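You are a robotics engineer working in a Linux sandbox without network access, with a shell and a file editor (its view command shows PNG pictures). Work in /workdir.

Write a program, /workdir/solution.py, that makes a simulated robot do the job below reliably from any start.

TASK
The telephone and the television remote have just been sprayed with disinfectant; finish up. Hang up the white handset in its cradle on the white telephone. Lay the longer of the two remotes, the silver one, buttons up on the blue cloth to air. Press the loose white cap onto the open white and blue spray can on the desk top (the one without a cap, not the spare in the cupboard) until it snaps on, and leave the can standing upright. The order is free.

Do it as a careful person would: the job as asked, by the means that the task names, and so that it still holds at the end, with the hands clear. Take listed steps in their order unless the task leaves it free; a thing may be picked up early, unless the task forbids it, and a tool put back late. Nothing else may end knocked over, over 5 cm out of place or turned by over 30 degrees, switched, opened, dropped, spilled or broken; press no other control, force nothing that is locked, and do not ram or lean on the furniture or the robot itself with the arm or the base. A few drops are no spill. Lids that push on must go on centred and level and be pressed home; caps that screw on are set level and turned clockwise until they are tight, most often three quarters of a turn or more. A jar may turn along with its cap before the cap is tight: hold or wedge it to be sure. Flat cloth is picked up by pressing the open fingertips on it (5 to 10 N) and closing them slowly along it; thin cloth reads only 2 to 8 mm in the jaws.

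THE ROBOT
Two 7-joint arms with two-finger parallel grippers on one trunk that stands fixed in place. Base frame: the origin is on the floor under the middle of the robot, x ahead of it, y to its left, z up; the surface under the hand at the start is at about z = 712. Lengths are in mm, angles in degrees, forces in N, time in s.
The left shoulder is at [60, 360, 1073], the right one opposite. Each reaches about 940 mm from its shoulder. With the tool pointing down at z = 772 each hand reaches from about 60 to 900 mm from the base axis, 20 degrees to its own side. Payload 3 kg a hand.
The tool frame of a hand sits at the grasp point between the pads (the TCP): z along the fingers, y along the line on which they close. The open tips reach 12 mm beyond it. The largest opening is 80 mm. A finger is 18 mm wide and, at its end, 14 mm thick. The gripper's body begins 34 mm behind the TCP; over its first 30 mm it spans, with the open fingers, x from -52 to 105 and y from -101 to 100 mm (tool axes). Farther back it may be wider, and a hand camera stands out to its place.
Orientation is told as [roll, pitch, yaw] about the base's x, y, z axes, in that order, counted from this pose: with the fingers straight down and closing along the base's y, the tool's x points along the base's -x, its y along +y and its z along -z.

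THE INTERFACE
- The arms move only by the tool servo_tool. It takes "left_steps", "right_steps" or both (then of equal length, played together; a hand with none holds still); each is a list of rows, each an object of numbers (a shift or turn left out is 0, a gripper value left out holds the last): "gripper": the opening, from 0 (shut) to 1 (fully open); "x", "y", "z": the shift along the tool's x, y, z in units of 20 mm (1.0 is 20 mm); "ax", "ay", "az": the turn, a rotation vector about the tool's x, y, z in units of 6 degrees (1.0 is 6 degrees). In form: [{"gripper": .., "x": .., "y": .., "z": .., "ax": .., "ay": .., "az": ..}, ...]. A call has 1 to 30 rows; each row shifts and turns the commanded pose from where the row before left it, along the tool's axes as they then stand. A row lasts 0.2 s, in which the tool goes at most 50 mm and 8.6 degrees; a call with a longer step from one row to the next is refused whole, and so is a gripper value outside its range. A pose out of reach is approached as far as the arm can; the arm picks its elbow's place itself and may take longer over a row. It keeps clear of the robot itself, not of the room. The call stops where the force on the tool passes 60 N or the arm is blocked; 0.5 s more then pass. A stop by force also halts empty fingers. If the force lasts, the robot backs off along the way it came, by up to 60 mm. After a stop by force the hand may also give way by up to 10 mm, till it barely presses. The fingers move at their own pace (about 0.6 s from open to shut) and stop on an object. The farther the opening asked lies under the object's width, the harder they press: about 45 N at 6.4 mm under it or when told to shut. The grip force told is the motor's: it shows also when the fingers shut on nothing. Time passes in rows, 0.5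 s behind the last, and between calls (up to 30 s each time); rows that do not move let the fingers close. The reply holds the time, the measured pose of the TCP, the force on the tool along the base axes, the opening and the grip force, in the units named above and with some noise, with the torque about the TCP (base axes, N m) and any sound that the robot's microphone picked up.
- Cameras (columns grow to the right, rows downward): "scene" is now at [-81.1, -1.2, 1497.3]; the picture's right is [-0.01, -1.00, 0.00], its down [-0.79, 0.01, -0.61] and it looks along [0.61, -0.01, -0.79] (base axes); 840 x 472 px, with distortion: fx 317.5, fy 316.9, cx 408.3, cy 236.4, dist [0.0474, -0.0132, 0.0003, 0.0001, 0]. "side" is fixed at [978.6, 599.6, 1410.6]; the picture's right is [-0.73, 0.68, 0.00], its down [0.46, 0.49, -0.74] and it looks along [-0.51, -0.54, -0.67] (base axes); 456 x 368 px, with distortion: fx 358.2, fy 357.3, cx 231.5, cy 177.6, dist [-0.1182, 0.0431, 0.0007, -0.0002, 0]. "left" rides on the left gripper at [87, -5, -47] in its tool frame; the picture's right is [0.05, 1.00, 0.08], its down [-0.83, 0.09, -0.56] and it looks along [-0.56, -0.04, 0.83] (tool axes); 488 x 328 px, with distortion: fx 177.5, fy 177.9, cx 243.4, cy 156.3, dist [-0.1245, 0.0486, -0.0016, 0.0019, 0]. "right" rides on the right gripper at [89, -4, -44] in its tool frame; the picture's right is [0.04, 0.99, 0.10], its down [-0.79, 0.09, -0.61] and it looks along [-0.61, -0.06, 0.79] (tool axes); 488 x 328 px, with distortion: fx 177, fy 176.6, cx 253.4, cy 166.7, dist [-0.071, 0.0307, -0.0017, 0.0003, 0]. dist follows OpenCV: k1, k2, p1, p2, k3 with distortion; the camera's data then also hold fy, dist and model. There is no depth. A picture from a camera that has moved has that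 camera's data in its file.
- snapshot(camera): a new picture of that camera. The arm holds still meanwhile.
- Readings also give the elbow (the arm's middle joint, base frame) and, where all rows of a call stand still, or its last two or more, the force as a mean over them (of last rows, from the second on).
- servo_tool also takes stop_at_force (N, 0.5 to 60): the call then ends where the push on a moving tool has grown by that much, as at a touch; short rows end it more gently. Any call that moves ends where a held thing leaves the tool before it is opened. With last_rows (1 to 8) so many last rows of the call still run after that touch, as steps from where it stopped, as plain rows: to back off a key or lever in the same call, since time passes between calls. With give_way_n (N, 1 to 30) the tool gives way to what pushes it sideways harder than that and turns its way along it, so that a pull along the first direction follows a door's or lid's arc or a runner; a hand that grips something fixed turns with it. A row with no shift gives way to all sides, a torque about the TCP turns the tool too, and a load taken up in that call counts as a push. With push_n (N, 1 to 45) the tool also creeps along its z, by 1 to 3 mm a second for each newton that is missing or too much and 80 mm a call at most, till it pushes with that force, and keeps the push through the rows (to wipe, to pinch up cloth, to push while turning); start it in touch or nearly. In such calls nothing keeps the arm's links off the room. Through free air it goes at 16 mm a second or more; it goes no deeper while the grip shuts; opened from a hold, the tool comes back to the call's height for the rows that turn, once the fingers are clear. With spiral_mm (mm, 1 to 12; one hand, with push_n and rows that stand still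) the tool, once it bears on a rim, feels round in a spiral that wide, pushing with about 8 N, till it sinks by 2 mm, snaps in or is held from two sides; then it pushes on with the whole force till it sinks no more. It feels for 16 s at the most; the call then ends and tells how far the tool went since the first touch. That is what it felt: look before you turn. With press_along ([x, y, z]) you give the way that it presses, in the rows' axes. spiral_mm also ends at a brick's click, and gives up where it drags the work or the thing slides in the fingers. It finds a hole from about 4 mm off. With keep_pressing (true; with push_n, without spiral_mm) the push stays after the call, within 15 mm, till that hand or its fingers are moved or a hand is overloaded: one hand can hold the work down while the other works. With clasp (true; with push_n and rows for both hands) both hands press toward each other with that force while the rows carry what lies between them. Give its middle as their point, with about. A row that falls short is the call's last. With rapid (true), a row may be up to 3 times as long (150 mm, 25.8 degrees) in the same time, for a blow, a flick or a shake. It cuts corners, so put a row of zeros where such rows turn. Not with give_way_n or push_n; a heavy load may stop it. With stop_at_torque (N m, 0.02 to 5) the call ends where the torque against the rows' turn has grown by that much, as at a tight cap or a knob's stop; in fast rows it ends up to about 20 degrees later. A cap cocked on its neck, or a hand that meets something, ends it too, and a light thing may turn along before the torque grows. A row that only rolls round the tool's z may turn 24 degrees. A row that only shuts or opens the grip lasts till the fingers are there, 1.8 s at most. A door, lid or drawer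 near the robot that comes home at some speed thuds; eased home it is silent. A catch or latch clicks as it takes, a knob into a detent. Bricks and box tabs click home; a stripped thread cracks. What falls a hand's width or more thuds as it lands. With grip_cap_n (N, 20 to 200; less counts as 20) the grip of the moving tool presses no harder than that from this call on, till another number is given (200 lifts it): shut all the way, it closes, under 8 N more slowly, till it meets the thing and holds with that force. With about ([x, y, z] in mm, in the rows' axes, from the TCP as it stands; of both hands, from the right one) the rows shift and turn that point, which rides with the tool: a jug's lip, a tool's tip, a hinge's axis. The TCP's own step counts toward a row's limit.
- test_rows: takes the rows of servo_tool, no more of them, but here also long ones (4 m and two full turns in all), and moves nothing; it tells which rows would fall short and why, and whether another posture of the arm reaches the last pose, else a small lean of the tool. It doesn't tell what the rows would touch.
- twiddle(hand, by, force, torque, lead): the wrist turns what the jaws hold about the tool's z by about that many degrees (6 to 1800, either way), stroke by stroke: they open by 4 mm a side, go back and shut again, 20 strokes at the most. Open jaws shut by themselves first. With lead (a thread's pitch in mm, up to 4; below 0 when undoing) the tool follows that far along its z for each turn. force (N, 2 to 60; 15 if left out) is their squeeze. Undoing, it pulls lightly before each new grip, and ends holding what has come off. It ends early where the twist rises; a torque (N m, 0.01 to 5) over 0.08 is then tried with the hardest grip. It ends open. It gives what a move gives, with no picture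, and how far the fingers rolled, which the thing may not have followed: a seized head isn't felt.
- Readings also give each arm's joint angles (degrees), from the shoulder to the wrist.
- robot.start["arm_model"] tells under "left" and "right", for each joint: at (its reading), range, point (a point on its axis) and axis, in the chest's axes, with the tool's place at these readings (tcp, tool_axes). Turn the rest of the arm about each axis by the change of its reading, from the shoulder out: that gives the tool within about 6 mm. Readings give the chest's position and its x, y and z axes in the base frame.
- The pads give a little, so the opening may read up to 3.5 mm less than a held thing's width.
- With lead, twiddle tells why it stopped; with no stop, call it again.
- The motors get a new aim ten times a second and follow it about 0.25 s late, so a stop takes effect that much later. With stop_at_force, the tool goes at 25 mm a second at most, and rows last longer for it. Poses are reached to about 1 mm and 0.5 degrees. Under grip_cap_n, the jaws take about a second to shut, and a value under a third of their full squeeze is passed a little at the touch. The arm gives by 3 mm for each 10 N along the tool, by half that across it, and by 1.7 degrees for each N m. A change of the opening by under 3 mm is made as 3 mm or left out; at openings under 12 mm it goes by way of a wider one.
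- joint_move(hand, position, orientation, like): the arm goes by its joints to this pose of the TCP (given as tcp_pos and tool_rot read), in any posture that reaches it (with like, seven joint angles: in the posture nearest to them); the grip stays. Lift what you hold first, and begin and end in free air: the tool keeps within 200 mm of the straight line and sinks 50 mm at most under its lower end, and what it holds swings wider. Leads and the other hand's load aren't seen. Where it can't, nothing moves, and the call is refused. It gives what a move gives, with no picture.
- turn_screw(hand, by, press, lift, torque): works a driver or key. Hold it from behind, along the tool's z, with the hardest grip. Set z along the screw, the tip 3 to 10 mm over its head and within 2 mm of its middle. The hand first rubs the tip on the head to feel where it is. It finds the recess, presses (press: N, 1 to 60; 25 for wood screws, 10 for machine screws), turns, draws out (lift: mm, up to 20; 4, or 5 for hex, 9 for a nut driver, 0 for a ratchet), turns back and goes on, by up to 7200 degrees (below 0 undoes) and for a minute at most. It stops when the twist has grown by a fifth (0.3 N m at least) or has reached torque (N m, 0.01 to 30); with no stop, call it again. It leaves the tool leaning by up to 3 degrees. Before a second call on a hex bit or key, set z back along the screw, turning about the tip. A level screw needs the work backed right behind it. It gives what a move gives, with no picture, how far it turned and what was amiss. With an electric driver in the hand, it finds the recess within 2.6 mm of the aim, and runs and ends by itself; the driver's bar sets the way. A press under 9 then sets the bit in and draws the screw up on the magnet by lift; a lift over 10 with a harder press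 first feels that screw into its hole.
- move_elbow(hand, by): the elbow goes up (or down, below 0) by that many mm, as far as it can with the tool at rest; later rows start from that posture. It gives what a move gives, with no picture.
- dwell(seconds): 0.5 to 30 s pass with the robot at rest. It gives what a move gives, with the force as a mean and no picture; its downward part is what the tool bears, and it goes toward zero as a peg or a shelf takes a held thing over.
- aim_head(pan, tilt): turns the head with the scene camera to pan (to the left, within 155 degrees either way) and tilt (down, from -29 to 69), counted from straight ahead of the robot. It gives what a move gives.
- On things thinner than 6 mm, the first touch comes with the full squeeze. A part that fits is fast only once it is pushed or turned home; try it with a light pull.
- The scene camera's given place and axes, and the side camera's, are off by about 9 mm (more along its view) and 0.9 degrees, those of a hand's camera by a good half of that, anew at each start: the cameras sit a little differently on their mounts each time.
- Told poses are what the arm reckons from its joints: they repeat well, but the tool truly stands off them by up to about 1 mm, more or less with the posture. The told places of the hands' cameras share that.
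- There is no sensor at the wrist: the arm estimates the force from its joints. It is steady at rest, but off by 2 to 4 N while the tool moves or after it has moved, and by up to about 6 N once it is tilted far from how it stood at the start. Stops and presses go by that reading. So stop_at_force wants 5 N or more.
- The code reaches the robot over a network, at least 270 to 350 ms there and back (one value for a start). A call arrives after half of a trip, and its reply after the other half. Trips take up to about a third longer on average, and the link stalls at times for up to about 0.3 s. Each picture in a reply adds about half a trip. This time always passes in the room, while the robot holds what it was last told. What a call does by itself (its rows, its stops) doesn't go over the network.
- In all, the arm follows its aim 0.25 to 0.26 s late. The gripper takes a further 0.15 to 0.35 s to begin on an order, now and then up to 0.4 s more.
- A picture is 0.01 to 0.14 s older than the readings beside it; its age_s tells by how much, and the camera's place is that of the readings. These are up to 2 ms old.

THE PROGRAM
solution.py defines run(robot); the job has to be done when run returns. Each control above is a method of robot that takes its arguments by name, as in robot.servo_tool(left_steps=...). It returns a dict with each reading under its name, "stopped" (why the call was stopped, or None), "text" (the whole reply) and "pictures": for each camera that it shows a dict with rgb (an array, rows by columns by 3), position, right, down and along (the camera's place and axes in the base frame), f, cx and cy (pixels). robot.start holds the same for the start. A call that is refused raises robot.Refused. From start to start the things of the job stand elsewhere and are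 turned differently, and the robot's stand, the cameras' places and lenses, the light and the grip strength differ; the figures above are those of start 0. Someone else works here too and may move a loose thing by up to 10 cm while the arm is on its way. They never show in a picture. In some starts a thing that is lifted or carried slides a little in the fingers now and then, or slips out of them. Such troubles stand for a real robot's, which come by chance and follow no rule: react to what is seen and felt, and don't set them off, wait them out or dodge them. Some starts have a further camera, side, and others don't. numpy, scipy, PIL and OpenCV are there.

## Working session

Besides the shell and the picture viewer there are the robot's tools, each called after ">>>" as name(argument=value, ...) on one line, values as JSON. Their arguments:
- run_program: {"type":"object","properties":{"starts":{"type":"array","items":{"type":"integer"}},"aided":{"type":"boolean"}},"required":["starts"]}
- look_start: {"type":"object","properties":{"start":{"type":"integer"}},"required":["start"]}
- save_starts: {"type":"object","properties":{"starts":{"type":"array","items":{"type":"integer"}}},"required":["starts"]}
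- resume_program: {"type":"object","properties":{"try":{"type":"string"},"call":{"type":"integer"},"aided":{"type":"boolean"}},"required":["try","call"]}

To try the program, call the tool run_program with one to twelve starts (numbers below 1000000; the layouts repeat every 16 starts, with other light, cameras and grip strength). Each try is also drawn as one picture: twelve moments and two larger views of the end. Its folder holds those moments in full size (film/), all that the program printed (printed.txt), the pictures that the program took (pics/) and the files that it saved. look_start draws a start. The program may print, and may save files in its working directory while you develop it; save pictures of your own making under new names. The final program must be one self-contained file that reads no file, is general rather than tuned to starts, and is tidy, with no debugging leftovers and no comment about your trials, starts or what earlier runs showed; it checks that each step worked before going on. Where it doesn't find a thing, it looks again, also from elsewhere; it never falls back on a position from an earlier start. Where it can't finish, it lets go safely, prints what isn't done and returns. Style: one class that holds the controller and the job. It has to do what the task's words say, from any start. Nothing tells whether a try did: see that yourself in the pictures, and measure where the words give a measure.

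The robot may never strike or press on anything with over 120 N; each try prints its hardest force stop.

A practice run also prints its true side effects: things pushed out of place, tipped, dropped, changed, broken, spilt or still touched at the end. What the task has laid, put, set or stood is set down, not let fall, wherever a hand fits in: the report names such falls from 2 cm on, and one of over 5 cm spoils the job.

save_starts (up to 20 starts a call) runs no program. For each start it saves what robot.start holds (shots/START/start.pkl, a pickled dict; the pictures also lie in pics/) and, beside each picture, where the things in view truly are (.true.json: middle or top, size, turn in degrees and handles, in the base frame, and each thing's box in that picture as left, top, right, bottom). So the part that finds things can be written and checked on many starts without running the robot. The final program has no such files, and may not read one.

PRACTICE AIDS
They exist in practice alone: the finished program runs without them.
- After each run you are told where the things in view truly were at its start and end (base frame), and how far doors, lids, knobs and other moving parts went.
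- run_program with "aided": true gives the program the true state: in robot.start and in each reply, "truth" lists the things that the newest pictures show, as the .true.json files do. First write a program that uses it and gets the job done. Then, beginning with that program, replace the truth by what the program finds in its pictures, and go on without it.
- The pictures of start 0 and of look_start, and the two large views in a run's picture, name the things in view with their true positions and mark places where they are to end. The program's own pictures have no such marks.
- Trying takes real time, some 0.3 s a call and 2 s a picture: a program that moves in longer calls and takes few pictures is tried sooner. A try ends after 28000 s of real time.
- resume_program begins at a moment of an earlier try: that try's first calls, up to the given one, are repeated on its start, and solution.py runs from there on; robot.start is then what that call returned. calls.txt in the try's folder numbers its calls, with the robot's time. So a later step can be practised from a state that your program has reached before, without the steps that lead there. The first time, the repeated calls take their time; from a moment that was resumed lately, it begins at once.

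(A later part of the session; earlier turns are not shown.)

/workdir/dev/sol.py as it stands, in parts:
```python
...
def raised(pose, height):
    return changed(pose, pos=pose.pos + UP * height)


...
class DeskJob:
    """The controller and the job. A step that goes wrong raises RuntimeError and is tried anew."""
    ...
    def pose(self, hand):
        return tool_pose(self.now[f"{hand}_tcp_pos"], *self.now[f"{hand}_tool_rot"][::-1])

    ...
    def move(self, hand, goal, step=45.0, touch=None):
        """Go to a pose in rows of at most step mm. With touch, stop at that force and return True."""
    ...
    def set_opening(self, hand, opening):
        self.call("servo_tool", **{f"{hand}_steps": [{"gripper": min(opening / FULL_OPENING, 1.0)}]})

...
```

```bash
cd /workdir && cat dev/p2.py dev/p3.py; cat dev/mk.sh; grep -n "snap\|stopped" runs/010_start1/calls.txt | head -20
```

```text
def freedoms(shift=0.0, rise=0.0, tilt=0.0, yaw=0.0, growth=0.0):
    moves = np.diag([shift, shift, rise, tilt, tilt, yaw, growth])
    return moves[moves.any(1)]


# ---------------------------------------------------------------- finding things

def colours(view, points):
    """Log colours of points in a view; NaN where it has no clear sight of them from above."""
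    pixels = project(view, points)
    seen = (read(view.clear, pixels) > 0.99) & (unit(view.pos - points)[..., 2] > 0.3)
    return np.where(seen[..., None], np.log(read(view.rgb, pixels) + 12), np.nan)


def middle_of(stack):
    """The median along the first axis, leaving out NaN."""
    ordered = np.sort(stack, 0)
    count = np.isfinite(ordered).sum(0, keepdims=True)
    return sum(np.take_along_axis(ordered, k // 2, 0)[0] for k in (np.maximum(count - 1, 0), count)) / 2


def top_view(views, plane):
    """How much lighter than the desk, and how much bluer than white, each point of a plane is."""
    image = middle_of([colours(view, plane) for view in views])
    light, blue = image.mean(2), image[..., 2] - image[..., 0]
    if np.isnan(light).all():
        return light, blue
    return light - np.nanpercentile(light, 25), blue - np.median(blue[light >= np.nanpercentile(light, 98.5)])


def find_cloth(views, plane, scale):
    """The cloth: the largest blue patch, whose pieces may be parted by what lies on it."""
    step = spacing_of(plane)
    _, blue = top_view(views, plane)
    mask = binary_opening(blue > 0.22, iterations=round(8 / step))
    labels, count = label(maximum_filter(mask, round(70 / step)))
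    if not count:
        return None
    points = plane[mask & (labels == np.bincount(labels[mask], blue[mask]).argmax())]
    if not 0.3 < len(points) * (step / CLOTH_SIDE / scale) ** 2 < 2:
        return None
    middle, _, yaw = cv2.minAreaRect(points[:, :2].astype(np.float32))
    return Record(kind="cloth", pos=np.array([*middle, plane[0, 0, 2]]), axes=turn(UP * yaw), scale=scale)


def footprint(kind, scale, yaw, step):
    """A template that answers to a light thing on a dark ground."""
    radius = scale * np.linalg.norm(np.vstack(SHAPES[kind])[:, :2], axis=1).max()
    border = round((9 + 0.1 * radius) / step)
    half = int(radius / step) + border + 1
    inside = np.zeros((2 * half + 1,) * 2, np.float32)
    for part in SHAPES[kind]:
        corners = (part @ turn(UP * yaw).T)[:, 1::-1] * scale / step + half
        cv2.fillConvexPoly(inside, cv2.convexHull(np.round(corners * 16).astype(np.int32)), 1.0, shift=4)
    around = cv2.dilate(inside, cv2.getStructuringElement(cv2.MORPH_ELLIPSE, (2 * border + 1,) * 2)) - inside
    return inside / inside.sum() - around / around.sum()


def light_likeness(views, kind, desk, scale, yaws):
    """For each yaw and each point of the desk: how much it looks as if this light thing lay there."""
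    maps = [colours(view, desk + UP * 0.62 * scale * BOUNDS[kind][1, 2]).mean(2) for view in views]
    light = middle_of([m - np.nanpercentile(m, 25) if np.isfinite(m).any() else m for m in maps])
    light = np.clip(np.nan_to_num(light, nan=0.4), 0, None).astype(np.float32)
    return np.array([cv2.filter2D(light, -1, footprint(kind, scale, yaw, spacing_of(desk))) for yaw in yaws])


def can_likeness(views, kind, desk, scale):
    """For each point of the desk: how well the colours above it match those of this can."""
    cues = []
    for view in views:
        ground = colours(view, desk).reshape(-1, 3)
        if np.isnan(ground).all():
            continue
        toward = unit((view.pos - desk) * [1, 1, 0])
        tones = np.array([colours(view, desk + scale * (UP * z + toward * radius)) for z, radius in CAN_FRONT[kind]])
        red, green, blue = np.moveaxis(tones - np.nanpercentile(ground, 35, axis=0), -1, 0)
        light = (red + green + blue) / 3
        if kind == "can":
            label, band, top = light[:3].mean(0), light[3:5].mean(0), light[5:].mean(0)
            cue = np.min([label, top, label - band + 0.1, 1.5 * (blue - red)[3:5].mean(0)], 0)
        elif kind == "green can":
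            cue = 1.5 * np.sort(2 * green - red - blue - 0.15, 0)[:3].mean(0)
        else:
            cue = np.sort(np.minimum(3 * (green - red), 2 * (0.25 - light)), 0)[:3].mean(0)
        cues.append(np.clip(cue, 0, 0.5))
    likeness = np.nansum(cues, 0) / (np.isfinite(cues).sum(0) + 0.5) + np.zeros(desk.shape[:2])
    return cv2.GaussianBlur(likeness, (0, 0), 10 / spacing_of(desk))[None]


def candidates(views, kind, desk, scale, count=5):
    """The likeliest poses of a thing that stands on one of these points of the desk."""
    yaws = np.arange(0, 1 if kind in ROUND else 180, 7.5)
    scores = can_likeness(views, kind, desk, scale) if kind in CAN_FRONT else \
        light_likeness(views, kind, desk, scale, yaws)
    best = scores.max(0)
    peaks = map(tuple, np.argwhere((best == maximum_filter(best, 13)) & (best > 0.08)))
    return [Record(kind=kind, pos=desk[at], axes=turn(UP * yaws[scores[:, at[0], at[1]].argmax()]), scale=scale,
                   likeness=best[at]) for at in sorted(peaks, key=lambda at: -best[at])[:count]]


def without(view, thing):
    """The view with this thing marked as blocking it."""
    view = changed(view, clear=view.clear.copy())
    for part in SHAPES[thing.kind]:
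        blank(view, placed(thing, part + 1.5 * unit(part - part.mean(0))))
    return view


def turned_round(thing):
    return changed(thing, axes=thing.axes @ turn(UP * 180))


def lightness(views, thing, points):
    """The log brightness at points of a thing's model, as the darker views have it."""
    tones = np.array([colours(view, placed(thing, points)).mean(1) for view in views])
    seen = np.isfinite(tones).any(0)
    return np.nanpercentile(tones[:, seen], 30, axis=0).mean() if seen.any() else np.nan


def right_way_round(views, thing):
    """Tell a thing's two ends apart: the handset's by its cord, the phone's by its display."""
    ways = (thing, turned_round(thing))
    if thing.kind == "handset":
        views = [without(view, thing) for view in views]
        tones = np.array([[lightness(views, way, [(x, y, 17) for x in (-100, -103, -106, -110)])
                           for y in (0, -16, 16)] for way in ways])
        merits = tones[:, 0] - 0.6 * np.fmin(tones[:, 1], tones[:, 2])
    elif thing.kind == "phone":
        merits = [-lightness(views, way, [(x, y, 32) for x in (62, 74) for y in (-15, -28, -42, -55)]) for way in ways]
    else:
        merits = [1.0, 0.0]
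    return changed(ways[int(merits[1] > merits[0])], sure=bool(abs(merits[0] - merits[1]) > 0.2))


def shows_buttons(views, remote):
    keys = [(x, y, 23) for x in (41, 59) for y in (-10.5, 10.5)]
    face = [(x, 0, 22) for x in (50, 68, 72, 90)]
    return any(lightness(views, way, face) - lightness(views, way, keys) > 0.15
               for way in (remote, turned_round(remote)))


# ---------------------------------------------------------------- the arms

SHOULDER = {hand: np.array([60.0, 360.0 * side, 1073.0]) for hand, side in SIDE.items()}
FLANGE_BACK, WRIST_OFFSET, FOREARM_OFFSET, LIMB_RADIUS = 207.0, 88.0, 62.0, 54.0
EASY_STRETCH, FULL_STRETCH = 675.0, 714.0
PALM = ((-22, -102, -110), (22, 102, -34))
HAND_BOXES = [PALM, ((-54, -48, -110), (32, 48, -49)), ((30, -28, -115), (106, 22, -36)),
              ((-60, -60, -210), (60, 60, -105))]
# Where things may be held: places are (x, z, width), pitches lean the tool about its closing line.
GRIPS = {
    "handset": Record(places=[(0, 31, 38)] + [(side * x, z, width) for side in (1, -1) for x, z, width in
                                              ((15, 31, 38), (28, 31, 39), (38, 31, 42))],
                      pitches=(0, 10, 18, 25, 32)),
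    "remote": Record(places=[(x, 15, 46.5) for x in (0, -15, 15, -30, 30)], pitches=(0, 10, 20)),
    "cap": Record(places=[(0, 26, 53.5), (0, 31, 53.5)], pitches=(0, -15, 15, 25, 35, 45)),
}
FINGER_ROOM, FINGERTIP = 18.0, 12.0


def tool_pose(pos, yaw, pitch=0.0, roll=0.0):
    return Record(pos=np.array(pos, float), axes=turn(UP * yaw) @ turn([0, pitch, 0]) @ turn([roll, 0, 0]) @ TOOL_DOWN)


def angles_of(hand, pose):
    """Yaw, pitch and roll, with the yaw counted within the range that the wrist turns through."""
    roll, pitch, yaw = Rotation.from_matrix(pose.axes @ TOOL_DOWN).as_euler("xyz", degrees=True)
    midway = heading(pose.pos - SHOULDER[hand]) - 45 * SIDE[hand]
    return np.array([midway + wrap(yaw - midway), pitch, roll])


def arm_at(hand, pose):
    """Where flange and wrist are at a tool pose, how far the arm stretches and its wrist twists."""
    flange = pose.pos - FLANGE_BACK * pose.axes[:, 2]
    inward = unit((SHOULDER[hand] - flange) @ pose.axes * [1, 1, 0])
    wrist = flange + WRIST_OFFSET * pose.axes @ inward
    return Record(flange=flange, wrist=wrist, stretch=np.linalg.norm(wrist - SHOULDER[hand]),
                  twist=abs(wrap(heading(inward) + 45 * SIDE[hand])))


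def drawn_in(hand, pose, stretch=FULL_STRETCH - 10):
    """The pose, shifted level toward the shoulder as far as is needed to reach it."""
    for _ in range(4):
        excess = max(arm_at(hand, pose).stretch - stretch, 0)
        pose = changed(pose, pos=pose.pos + excess * unit((SHOULDER[hand] - pose.pos) * [1, 1, 0]))
    return pose


def between(hand, start, end, shares):
    """Tool poses at these shares of the way from start to end."""
    first, last = angles_of(hand, start), angles_of(hand, end)
    return [tool_pose(start.pos + share * (end.pos - start.pos), *(first + share * (last - first)))
            for share in shares]


def rows_through(poses):
    steps = [relative(a, b) for a, b in zip(poses, poses[1:])]
    return [dict(zip(("x", "y", "z", "ax", "ay", "az"), np.r_[step.pos / 20, turn_of(step.axes) / 6].tolist()))
            for step in steps]


def finger_boxes(opening):
    return [np.sort([(-10, side * opening / 2, -34), (10, side * (opening / 2 + thickness), end)], 0)
            for side in (1, -1) for thickness, end in ((14, FINGERTIP), (27, -FINGERTIP))]


def box_points(box, margin):
    """A lattice of points that fills a box and a margin round it."""
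    return np.array(list(product(*np.linspace(np.subtract(box[0], margin), np.add(box[1], margin), 7).T)))


def gap_between(frame, boxes, points):
    """The least distance between points and boxes that are given relative to a frame."""
    local = ((points - frame.pos) @ frame.axes)[:, None]
    low, high = np.array(boxes).transpose(1, 0, 2)
    outside = np.maximum(np.maximum(low - local, local - high), 0)
    return float(np.sqrt((outside * outside).sum(2).min(initial=1e6)))


def box_of(thing):
    return [thing.scale * BOUNDS[thing.kind]]


def surface_of(thing):
    """Points that stand for a thing when keeping clear of it."""
    points = []
    for part in SHAPES[thing.kind]:
        rim = cv2.convexHull(part[:, :2].astype(np.float32))[:, 0]
        rim = np.vstack([rim, rim[:1]])
        run = np.r_[0, np.cumsum(np.linalg.norm(np.diff(rim, axis=0), axis=1))]
        rim = np.column_stack([np.interp(np.arange(0, run[-1], 14), run, column) for column in rim.T])
        top = part[:, 2].max()
        rings = [(1, z) for z in np.arange(top, part[:, 2].min(), -30)] + [(0.6, top), (0.2, top)]
        points += [np.c_[rim.mean(0) + size * (rim - rim.mean(0)), np.full(len(rim), z)] for size, z in rings]
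    points = np.vstack(points)
    return placed(thing, points[np.unique(np.round(points / 12), axis=0, return_index=True)[1]])


def clearances(hand, pose, opening, obstacles):
    """How far the hand, the wrist and the forearm stay from each obstacle."""
    arm = arm_at(hand, pose)
    forearm = np.linspace(arm.wrist, 0.7 * arm.wrist + 0.3 * SHOULDER[hand], 6)
    inner_side = SIDE[hand] * unit(np.cross(arm.wrist - arm.flange, pose.axes[:, 2]))
    limbs = np.vstack([arm.flange, (arm.flange + arm.wrist) / 2, forearm, forearm + FOREARM_OFFSET * inner_side])
    boxes = HAND_BOXES + finger_boxes(opening)
    return np.array([min(gap_between(pose, boxes, points), cdist(limbs, points).min() - LIMB_RADIUS)
                     if level_distance(points[0], pose.pos) < 520 else 500.0 for points in obstacles])


def strain(hand, pose, opening, obstacles):
    """What a tool pose costs in stretch, twist and nearness to things; infinite if it won't do."""
    arm = arm_at(hand, pose)
    if arm.stretch > FULL_STRETCH or arm.twist > 152:
        return np.inf
    gaps = clearances(hand, pose, opening, obstacles)
    if gaps.min(initial=500) < 5:
        return np.inf
    excesses = np.r_[(arm.stretch - EASY_STRETCH) / 8, (arm.twist - 115) / 20, (28 - gaps) / 5]
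    return float((np.maximum(excesses, 0) ** 2).sum())


def grasps_of(thing):
    """The ways to hold a thing: tool poses relative to it, each with a hand, an opening and a cost."""
    grip = GRIPS[thing.kind]
    own = surface_of(relative(thing, thing))
    yaws = range(0, 360, 20 if thing.kind in ROUND else 180)
    grasps = [changed(tool_pose(np.array([x, 0, z]) * thing.scale, yaw, pitch), hand=hand, width=width * thing.scale,
                      opening=min(width * thing.scale + FINGER_ROOM, FULL_OPENING),
                      cost=(pitch / 12) ** 2 + (x / 12) ** 2 + abs(z - grip.places[0][1]) / 3)
              for hand, yaw, (x, z, width), pitch in product(SIDE, yaws, grip.places, grip.pitches)]
    return [grasp for grasp in grasps if gap_between(grasp, HAND_BOXES, own) > 1.5]


def presses_on(handset):
    """The ways to press fingertips on the handset's back, so as to slide it; in the form of grasps."""
    top = BOUNDS["handset"][1, 2] * handset.scale + FINGERTIP
    places = [*product((0, -25, 25), (90, 270), [46]), *product((-62, 62), (0, 180), [0])]
    return [changed(tool_pose([x * handset.scale, 0, top], yaw, pitch), hand=hand, width=None, opening=opening,
                    cost=12 + (pitch / 20) ** 2 + (x / 20) ** 2)
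            for hand, (x, yaw, opening), pitch in product(SIDE, places, (0, 5, 10, 20, 30, 40, 48))]


def workable(thing, grasps, obstacles):
    """The grasps that work on a thing where it lies, cheapest first."""
    rated = [changed(grasp, cost=grasp.cost + strain(grasp.hand, carried(thing, grasp), grasp.opening, obstacles))
             for grasp in grasps]
    return sorted((grasp for grasp in rated if grasp.cost < np.inf), key=lambda grasp: grasp.cost)


def transfers(thing, grasps, goals, obstacles, slack=15.0):
    """The cheapest ways to take a thing by one of its workable grasps to one of the goals."""
    found, best = [], np.inf
    for grasp, goal in product(grasps, goals):
        if grasp.cost + goal.cost > best + slack:
            continue
        end = carried(goal, grasp)
        cost = grasp.cost + goal.cost + strain(grasp.hand, end, grasp.opening, obstacles)
        if cost < np.inf:
            swing = angles_of(grasp.hand, end)[0] - angles_of(grasp.hand, carried(thing, grasp))[0]
            cost += (swing / (45 if thing.kind == "handset" else 90)) ** 2
            found.append(Record(grasp=grasp, goal=goal, cost=cost))
            best = min(best, cost)
    return sorted(found, key=lambda way: way.cost)


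def varied(grasps, each):
    """The first few grasps for each hand, each way round and each part of the thing."""
    groups = {}
    for grasp in grasps:
        groups.setdefault((grasp.hand, *np.round(grasp.axes[:2, 1]), round(grasp.pos[0] / 45)), []).append(grasp)
    return sorted((grasp for group in groups.values() for grasp in group[:each]), key=lambda grasp: grasp.cost)


def relays(thing, firsts, stops, goal, obstacles):
    """Ways to take a thing to a stop from which a new grasp can take it on toward the goal."""
    seconds = []
    for grasp in grasps_of(thing):
        finish = strain(grasp.hand, carried(goal, grasp), grasp.opening, obstacles)
        seconds.append(changed(grasp, cost=grasp.cost + min(finish, 50)))
    seconds = varied(sorted(seconds, key=lambda grasp: grasp.cost), 2)
    found, best = [], np.inf
    for stop in sorted(stops, key=lambda stop: stop.cost):
        if not firsts or stop.cost + firsts[0].cost + seconds[0].cost > best + 10:
            break
        for onward in workable(stop, seconds, obstacles)[:1]:
            if stop.cost + firsts[0].cost + onward.cost < best + 10:
                found += transfers(thing, firsts, [changed(stop, cost=stop.cost + onward.cost)], obstacles, 0)[:1]
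                best = min([way.cost for way in found], default=np.inf)
    return found


def way_is_clear(hand, start, end, held, opening, obstacles, margin):
    """Whether the hand and what it moves stay clear of the obstacles between two tool poses."""
    everything = np.vstack(obstacles)
    for pose in between(hand, start, end, np.linspace(0, 1, 21)):
        pose = drawn_in(hand, pose, FULL_STRETCH)
        if min(*clearances(hand, pose, opening, obstacles),
               gap_between(carried(pose, held), box_of(held), everything)) < margin:
            return False
    return True


def slides_freely(thing, stop, points):
    swing = wrap(heading(stop.axes[:, 0]) - heading(thing.axes[:, 0]))
    poses = [Record(pos=thing.pos + share * (stop.pos - thing.pos), axes=turn(UP * share * swing) @ thing.axes)
             for share in (0.2, 0.4, 0.6, 0.8)]
    return all(gap_between(pose, box_of(thing), points) > 8 for pose in poses)
#!/bin/sh
cd /workdir/dev; cat p[1-9].py > sol.py; cp sol.py ../solution.py
9:9 15.6 s snapshot
12:12 21.5 s snapshot
17:17 29.9 s snapshot
20:20 35.0 s snapshot
23:23 41.3 s snapshot
26:26 47.3 s snapshot
29:29 54.8 s snapshot
34:34 66.3 s snapshot
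37:37 72.6 s snapshot
40:40 78.7 s snapshot
43:43 86.1 s snapshot
50:50 108.4 s snapshot
53:53 116.0 s snapshot
56:56 120.6 s snapshot
68:68 143.0 s snapshot
71:71 147.7 s snapshot
84:84 171.9 s snapshot
87:87 177.5 s snapshot
90:90 183.8 s snapshot
93:93 187.0 s snapshot
```

```bash
cd /workdir && ls runs/010_start1 && sed -n 160,215p runs/010_start1/calls.txt | cut -c1-200; cat dev/lib.py | head -80
```

```text
calls.txt
film
film.png
pics
printed.txt
solution.py
160 311.2 s dwell
161 316.8 s servo_tool
162 318.1 s dwell
163 324.7 s servo_tool
164 325.9 s dwell
165 326.2 s snapshot
166 330.3 s servo_tool
167 331.6 s dwell
168 331.9 s snapshot
169 336.6 s servo_tool
170 337.9 s dwell
171 338.1 s snapshot
172 339.6 s aim_head
173 340.8 s dwell
174 341.1 s snapshot
175 349.5 s servo_tool
176 350.8 s dwell
177 351.0 s test_rows
178 356.6 s servo_tool
179 357.9 s dwell
180 358.9 s servo_tool
181 359.1 s snapshot
182 360.3 s servo_tool
183 361.6 s dwell
184 361.9 s snapshot
185 365.1 s servo_tool
186 366.4 s dwell
187 366.7 s snapshot
188 368.1 s servo_tool
189 369.4 s dwell
190 371.1 s servo_tool
191 372.4 s dwell
192 374.3 s servo_tool
193 376.2 s servo_tool
194 377.5 s dwell
195 379.1 s servo_tool
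196 380.4 s dwell
197 382.3 s servo_tool
198 383.6 s dwell
199 383.9 s snapshot
200 386.0 s servo_tool
201 387.3 s dwell
202 388.5 s servo_tool
203 389.8 s dwell
204 391.5 s servo_tool
205 392.8 s dwell
206 393.1 s snapshot
207 397.6 s servo_tool
208 398.9 s dwell
209 399.1 s snapshot
210 400.7 s servo_tool
211 402.0 s dwell
212 404.6 s servo_tool
213 406.0 s servo_tool
214 407.9 s servo_tool
215 410.0 s servo_tool
import numpy as np, pickle, os, time, sys, cv2
from scipy.spatial.transform import Rotation as Rot
np.set_printoptions(suppress=True,precision=2,linewidth=200)
DOWN=np.diag([-1.,1.,-1.])
def rot(rpy): return Rot.from_euler('xyz',rpy,degrees=True).as_matrix()@DOWN
class C:
    def __init__(s,robot):
        s.r=robot; s.now=robot.start; s.log=[]; s.T={}; s.up(robot.start)
    def up(s,r):
        for t in r.get('truth',[]): s.T[t['name']]=t
        if 't' in r: s.now=r
        return r
    def pose(s,h): return np.array(s.now[h+'_tcp_pos'],float),rot(s.now[h+'_tool_rot'])
    def rows(s,h,p1,R1,step=40,ang=8):
        p0,R0=s.pose(h); p1=np.array(p1,float)
        rv=Rot.from_matrix(R0.T@R1).as_rotvec()
        n=int(max(1,np.ceil(np.linalg.norm(p1-p0)/step),np.ceil(np.degrees(np.linalg.norm(rv))/ang)))
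        out=[];R=R0
        for i in range(n):
            d=R.T@(p1-p0)/n/20; a=np.degrees(rv)/n/6
            out.append(dict(x=d[0],y=d[1],z=d[2],ax=a[0],ay=a[1],az=a[2])); R=R@Rot.from_rotvec(rv/n).as_matrix()
        return out
    def extra(s):
        known=('stopped','text','t','truth','pictures','chest','head','arm_model')
        return {k:v for k,v in s.now.items() if not (k in known or k.startswith(('left_','right_','chest','head')) or 'joints allow' in k or k.startswith('stopped'))}
    def show(s,h,tag=''):
        n=s.now
        print(tag,n['t'],h,n[h+'_tcp_pos'],n[h+'_tool_rot'],'F',n[h+'_force'],'w',n[h+'_gripper_width'],n[h+'_finger_force'],(n['stopped'] or '')[:75],s.extra() or '')
    def move(s,h,p,R,step=40,ang=8,tag='',**k):
        rows=s.rows(h,p,R,step,ang)
        for i in range(0,len(rows),30):
            s.up(s.r.servo_tool(**{h+'_steps':rows[i:i+30]},**k))
            if s.now['stopped']: break
        s.show(h,tag)
    def servo(s,h,rows,tag='',**k):
        s.up(s.r.servo_tool(**{h+'_steps':rows},**k)); s.show(h,tag)
    def grip(s,h,g,**k): s.servo(h,[dict(gripper=g)],'grip',**k)
    def snap(s,c):
        r=s.up(s.r.snapshot(camera=c)); p=dict(r['pictures'][c]); p['cam']=c
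        p['now']={k:v for k,v in s.now.items() if k not in('pictures','truth')}; p['truth']=dict(s.T)
        s.log.append(p); return p
    def save(s): pickle.dump(s.log,open('log.pkl','wb'))
    def tp(s,n):
        t=s.T[n]; return np.array(t.get('centre',t.get('top')),float)
```

```bash
cd /workdir && sed -n 138,160p runs/010_start1/calls.txt | tr '\n' ';'; cat > solution.py <<'E'
import sys; sys.path.insert(0,'/workdir/dev')
from sol import *
def run(robot):
    j=DeskJob(robot); h='left'
    def show(t): print(t,j.now[h+'_tcp_pos'],j.now[h+'_tool_rot'],j.now[h+'_force'],j.now[h+'_gripper_width'],j.now['stopped'],j.now.get('heard'))
    show('s')
    print(j.now['text'][:600])
    j.set_opening(h,70); show('open')
    g=raised(j.pose(h),40)
    try: j.move(h,g,step=10)
    except RuntimeError as e: print(e)
    show('up'); print(g.pos)
E
```

```text
138 273.1 s dwell;139 273.4 s snapshot;140 278.1 s servo_tool;141 279.4 s dwell;142 279.6 s snapshot;143 281.4 s aim_head;144 282.7 s dwell;145 283.0 s snapshot;146 291.4 s servo_tool;147 292.6 s dwell;148 292.9 s test_rows;149 298.5 s servo_tool;150 299.8 s dwell;151 300.7 s servo_tool;152 301.0 s snapshot;153 302.2 s servo_tool;154 303.5 s dwell;155 303.8 s snapshot;156 306.9 s servo_tool;157 308.2 s dwell;158 308.4 s snapshot;159 310.0 s servo_tool;160 311.2 s dwell;
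```

```bash
cd /workdir && sed -n 108,138p runs/010_start1/calls.txt | tr '\n' ';'
```

```text
108 212.9 s dwell;109 214.7 s servo_tool;110 216.7 s servo_tool;111 218.0 s dwell;112 221.6 s servo_tool;113 222.9 s dwell;114 227.0 s servo_tool;115 228.3 s dwell;116 228.6 s snapshot;117 230.2 s servo_tool;118 231.4 s dwell;119 231.7 s snapshot;120 233.3 s servo_tool;121 234.6 s dwell;122 239.3 s servo_tool;123 240.7 s servo_tool;124 242.1 s servo_tool;125 243.4 s servo_tool;126 244.8 s servo_tool;127 246.7 s servo_tool;128 248.8 s servo_tool;129 250.1 s dwell;130 251.5 s servo_tool;131 252.7 s dwell;132 258.3 s servo_tool;133 259.6 s dwell;134 266.2 s servo_tool;135 267.4 s dwell;136 267.7 s snapshot;137 271.8 s servo_tool;138 273.1 s dwell;
```

>>> resume_program(try="010_start1", call=126)

```text
start 1: the program ran to its end; ended at 250 s after 3 calls; force stops 0; side effects: the hand isn't clear of spray/cap; tv remote lies mostly off the cloth; picture: runs/011_start1/film.png
truly, at the start (base frame, mm): telephone handset middle [639.0, 123.0, 708.0], turned 134.0 degrees; telephone cradle top [647.0, 380.0, 719.0], turned -86.0 degrees; television remote middle [390.0, -123.0, 698.0], turned -11.0 degrees; blue screen cloth middle [380.0, 214.0, 691.0], its own corners [[448.0, 292.0, 691.0], [305.0, 282.0, 690.0], [316.0, 140.0, 690.0], [456.0, 151.0, 690.0]], 100% lying open; disinfectant spray can middle [586.0, -31.0, 766.0], turned -129.0 degrees; disinfectant spray button middle [586.0, -31.0, 853.0], slid to -0.0 (shut 0.0, open 2.0); telephone redial key middle [603.0, 316.0, 721.0], slid to -0.0 (shut 0.0, open 2.0); telephone flash key middle [605.0, 286.0, 721.0], slid to -0.0 (shut 0.0, open 2.0); telephone star key middle [629.0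, 322.0, 721.0], slid to -0.0 (shut 0.0, open 2.0); telephone number zero key middle [630.0, 303.0, 721.0], slid to -0.0 (shut 0.0, open 2.0); coiled handset cord middle [623.0, 273.0, 721.0]; telephone hash key middle [632.0, 284.0, 721.0], slid to -0.0 (shut 0.0, open 2.0); telephone number seven key middle [648.0, 323.0, 721.0], slid to -0.0 (shut 0.0, open 2.0); telephone number eight key middle [649.0, 304.0, 721.0], slid to -0.0 (shut 0.0, open 2.0); telephone number nine key middle [650.0, 285.0, 721.0], slid to -0.0 (shut 0.0, open 2.0); telephone number four key middle [666.0, 324.0, 721.0], slid to -0.0 (shut 0.0, open 2.0)
truly, at the end (base frame, mm): telephone handset middle [644.0, 379.0, 740.0], turned -85.0 degrees; telephone cradle top [647.0, 380.0, 719.0], turned -86.0 degrees; television remote middle [390.0, -123.0, 698.0], turned -11.0 degrees; blue screen cloth middle [380.0, 214.0, 691.0], its own corners [[448.0, 292.0, 691.0], [305.0, 282.0, 690.0], [316.0, 140.0, 690.0], [456.0, 151.0, 690.0]], 100% lying open; disinfectant spray can middle [586.0, -32.0, 766.0], turned -129.0 degrees; disinfectant spray button middle [586.0, -32.0, 853.0], slid to -0.0 (shut 0.0, open 2.0); white spray cap middle [586.0, -32.0, 845.0], turned 175.0 degrees; green fogger cap middle [459.0, 85.0, 811.0], turned -142.0 degrees; green fogger can middle [459.0, 85.0, 748.0], turned -142.0 degrees; television remote volume up button middle [449.0, -124.0, 710.0], slid to -0.0 (shut 0.0, open 1.0); television remote volume down button middle [432.0, -121.0, 710.0], slid to -0.0 (shut 0.0, open 1.0); television remote channel up button middle [445.0, -144.0, 710.0], slid to -0.0 (shut 0.0, open 1.0); television remote channel down button middle [428.0, -141.0, 710.0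], slid to -0.0 (shut 0.0, open 1.0); stereo remote middle [387.0, -15.0, 697.0], turned -176.0 degrees; stereo remote back button middle [369.0, -25.0, 707.0], slid to -0.0 (shut 0.0, open 1.0); stereo remote next track button middle [368.0, -7.0, 707.0], slid to -0.0 (shut 0.0, open 1.0)
truly, parts that move: disinfectant spray button slides from 0 (shut) to 2 (open) mm: -0 at the start, -0 to -0 on the way, -0 at the end; telephone redial key slides from 0 (shut) to 2 (open) mm: -0 at the start, -0 to -0 on the way, -0 at the end; telephone flash key slides from 0 (shut) to 2 (open) mm: -0 at the start, -0 to -0 on the way, -0 at the end; telephone star key slides from 0 (shut) to 2 (open) mm: -0 at the start, -0 to -0 on the way, -0 at the end; telephone number zero key slides from 0 (shut) to 2 (open) mm: -0 at the start, -0 to -0 on the way, -0 at the end; telephone hash key slides from 0 (shut) to 2 (open) mm: -0 at the start, -0 to -0 on the way, -0 at the end; telephone number seven key slides from 0 (shut) to 2 (open) mm: -0 at the start, -0 to -0 on the way, -0 at the end; telephone number eight key slides from 0 (shut) to 2 (open) mm: -0 at the start, -0 to -0 on the way, -0 at the end
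s [586.9, -31.3, 851.0] [0.2, 0.4, 20.3] [-4.0, 3.4, 27.2] 51.9 None snap
t: 244.8
left_tcp_pos: [586.9, -31.3, 851.0]
left_tool_rot: [0.2, 0.4, 20.3]
left_force: [-4.0, 3.4, 27.2]
left_mean force: [-3.69, 3.44, 24.21]
left_ft_torque: [0.56, 0.75, 0.12]
left_gripper_width: 51.9
left_finger_force: 31.6
left_joint angles: [54.0, 36.9, -19.2, 101.8, 16.8, 44.5, 46.5]
left_elbow: [229.9, 172.1, 1279.0]
right_tcp_pos: [328.4, -599.5, 1149.4]
right_tool_rot: [0.1, -0.2, 0.1]
right_force: [-1.5, 0.7, 1.0]
right_mean force: [-1.58, 0.77, 1.06]
right_ft_torque: [-0.13, -0.14, 0.23]
right_gripper_width: 80.0
right_finger_force: 0.0
right_joint angles: [-17.9, -38.6, -19.2, 14
open [587.4, -32.1, 850.5] [0.2, 0.3, 20.3] [1.2, -0.1, 0.1] 69.9 None None
the left hand did not get where it was sent
up [585.9, -30.0, 876.6] [0.2, 0.3, 20.3] [1.2, 0.6, -1.9] 69.9 None None
[587.4 -32.1 890.5]
```

```bash
cd /workdir && cat > solution.py <<'E'
import sys; sys.path.insert(0,'/workdir/dev')
from sol import *
def run(robot):
    j=DeskJob(robot); h='left'
    oc=j.call
    def show(t): print(t,j.now['t'],j.now[h+'_tcp_pos'],j.now[h+'_tool_rot'],j.now[h+'_force'],j.now[h+'_gripper_width'],j.now['stopped'],j.now.get('heard'),[k for k in j.now if not k.startswith(('left_','right_','chest','head')) and k not in ('t','text','stopped','pictures')])
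    def call(c,**a):
        oc(c,**a); show(c+' '+str([round(r.get('z',0)*20,1) for r in a.get('left_steps',[])]))
    j.call=call
    show('s')
    j.set_opening(h,70)
    for k in range(2):
        g=raised(j.pose(h),40)
        try: j.move(h,g,step=10)
        except RuntimeError as e: print(e)
        print(g.pos)
E
```

```text
(no output)
```

>>> resume_program(try="010_start1", call=126)

```text
start 1: the program ran to its end; ended at 254 s after 5 calls; force stops 0; side effects: tv remote lies mostly off the cloth; picture: runs/012_start1/film.png
truly, at the start (base frame, mm): telephone handset middle [639.0, 123.0, 708.0], turned 134.0 degrees; telephone cradle top [647.0, 380.0, 719.0], turned -86.0 degrees; television remote middle [390.0, -123.0, 698.0], turned -11.0 degrees; blue screen cloth middle [380.0, 214.0, 691.0], its own corners [[448.0, 292.0, 691.0], [305.0, 282.0, 690.0], [316.0, 140.0, 690.0], [456.0, 151.0, 690.0]], 100% lying open; disinfectant spray can middle [586.0, -31.0, 766.0], turned -129.0 degrees; disinfectant spray button middle [586.0, -31.0, 853.0], slid to -0.0 (shut 0.0, open 2.0); telephone redial key middle [603.0, 316.0, 721.0], slid to -0.0 (shut 0.0, open 2.0); telephone flash key middle [605.0, 286.0, 721.0], slid to -0.0 (shut 0.0, open 2.0); telephone star key middle [629.0, 322.0, 721.0], slid to -0.0 (shut 0.0, open 2.0); telephone number zero key middle [630.0, 303.0, 721.0], slid to -0.0 (shut 0.0, open 2.0); coiled handset cord middle [623.0, 273.0, 721.0]; telephone hash key middle [632.0, 284.0, 721.0], slid to -0.0 (shut 0.0, open 2.0); telephone number seven key middle [648.0, 323.0, 721.0], slid to -0.0 (shut 0.0, open 2.0); telephone number eight key middle [649.0, 304.0, 721.0], slid to -0.0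 (shut 0.0, open 2.0); telephone number nine key middle [650.0, 285.0, 721.0], slid to -0.0 (shut 0.0, open 2.0); telephone number four key middle [666.0, 324.0, 721.0], slid to -0.0 (shut 0.0, open 2.0)
truly, at the end (base frame, mm): telephone handset middle [644.0, 379.0, 740.0], turned -85.0 degrees; telephone cradle top [647.0, 380.0, 719.0], turned -86.0 degrees; television remote middle [390.0, -123.0, 698.0], turned -11.0 degrees; blue screen cloth middle [380.0, 214.0, 691.0], its own corners [[448.0, 292.0, 691.0], [305.0, 282.0, 690.0], [316.0, 140.0, 690.0], [456.0, 151.0, 690.0]], 100% lying open; disinfectant spray can middle [586.0, -32.0, 766.0], turned -129.0 degrees; white spray cap middle [586.0, -32.0, 845.0], turned 175.0 degrees; green fogger cap middle [459.0, 85.0, 811.0], turned -142.0 degrees; green fogger can middle [459.0, 85.0, 748.0], turned -142.0 degrees; television remote volume up button middle [449.0, -124.0, 710.0], slid to -0.0 (shut 0.0, open 1.0); television remote volume down button middle [432.0, -121.0, 710.0], slid to -0.0 (shut 0.0, open 1.0); television remote channel up button middle [445.0, -144.0, 710.0], slid to -0.0 (shut 0.0, open 1.0); television remote channel down button middle [428.0, -141.0, 710.0], slid to -0.0 (shut 0.0, open 1.0); stereo remote middle [387.0, -15.0, 697.0], turned -176.0 degrees; stereo remote back button middle [369.0, -25.0, 707.0], slid to -0.0 (shut 0.0, open 1.0); stereo remote next track button middle [368.0, -7.0, 707.0], slid to -0.0 (shut 0.0, open 1.0); order sheet middle [612.0, -242.0, 688.0], its own corners [[701.0, -105.0, 688.0], [501.0, -122.0, 688.0], [523.0, -380.0, 688.0], [723.0, -363.0, 688.0]], 100% lying open
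truly, parts that move: disinfectant spray button slides from 0 (shut) to 2 (open) mm: -0 at the start, -0 to -0 on the way, -0 at the end; telephone redial key slides from 0 (shut) to 2 (open) mm: -0 at the start, -0 to -0 on the way, -0 at the end; telephone flash key slides from 0 (shut) to 2 (open) mm: -0 at the start, -0 to -0 on the way, -0 at the end; telephone star key slides from 0 (shut) to 2 (open) mm: -0 at the start, -0 to -0 on the way, -0 at the end; telephone number zero key slides from 0 (shut) to 2 (open) mm: -0 at the start, -0 to -0 on the way, -0 at the end; telephone hash key slides from 0 (shut) to 2 (open) mm: -0 at the start, -0 to -0 on the way, -0 at the end; telephone number seven key slides from 0 (shut) to 2 (open) mm: -0 at the start, -0 to -0 on the way, -0 at the end; telephone number eight key slides from 0 (shut) to 2 (open) mm: -0 at the start, -0 to -0 on the way, -0 at the end
s 244.8 [586.9, -31.3, 851.0] [0.2, 0.4, 20.3] [-4.0, 3.4, 27.2] 51.9 None snap ["left joints allow a turn about the tool's z of", 'heard', 'arm_model']
servo_tool [0] 246.7 [587.4, -32.1, 850.5] [0.2, 0.3, 20.3] [1.2, -0.1, 0.1] 69.9 None None ["left joints allow a turn about the tool's z of"]
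servo_tool [-2.2, -5.7, -7.8, -8.5, -7.8, -5.7, -2.2] 248.8 [586.3, -30.6, 876.8] [0.2, 0.2, 20.3] [1.3, 0.5, -2.4] 69.9 None None ["left joints allow a turn about the tool's z of"]
dwell [] 250.1 [586.3, -30.5, 876.6] [0.2, 0.3, 20.3] [1.3, 0.5, -2.4] 69.9 None None []
the left hand did not get where it was sent
[587.4 -32.1 890.5]
servo_tool [-2.2, -5.7, -7.8, -8.5, -7.8, -5.7, -2.2] 252.3 [585.8, -30.4, 917.5] [0.2, 0.2, 20.3] [1.2, 1.1, -1.5] 69.9 None None ["left joints allow a turn about the tool's z of"]
dwell [] 253.5 [585.8, -30.4, 917.1] [0.2, 0.3, 20.3] [1.3, 1.1, -1.5] 69.9 None None []
[586.3 -30.5 916.6]
```

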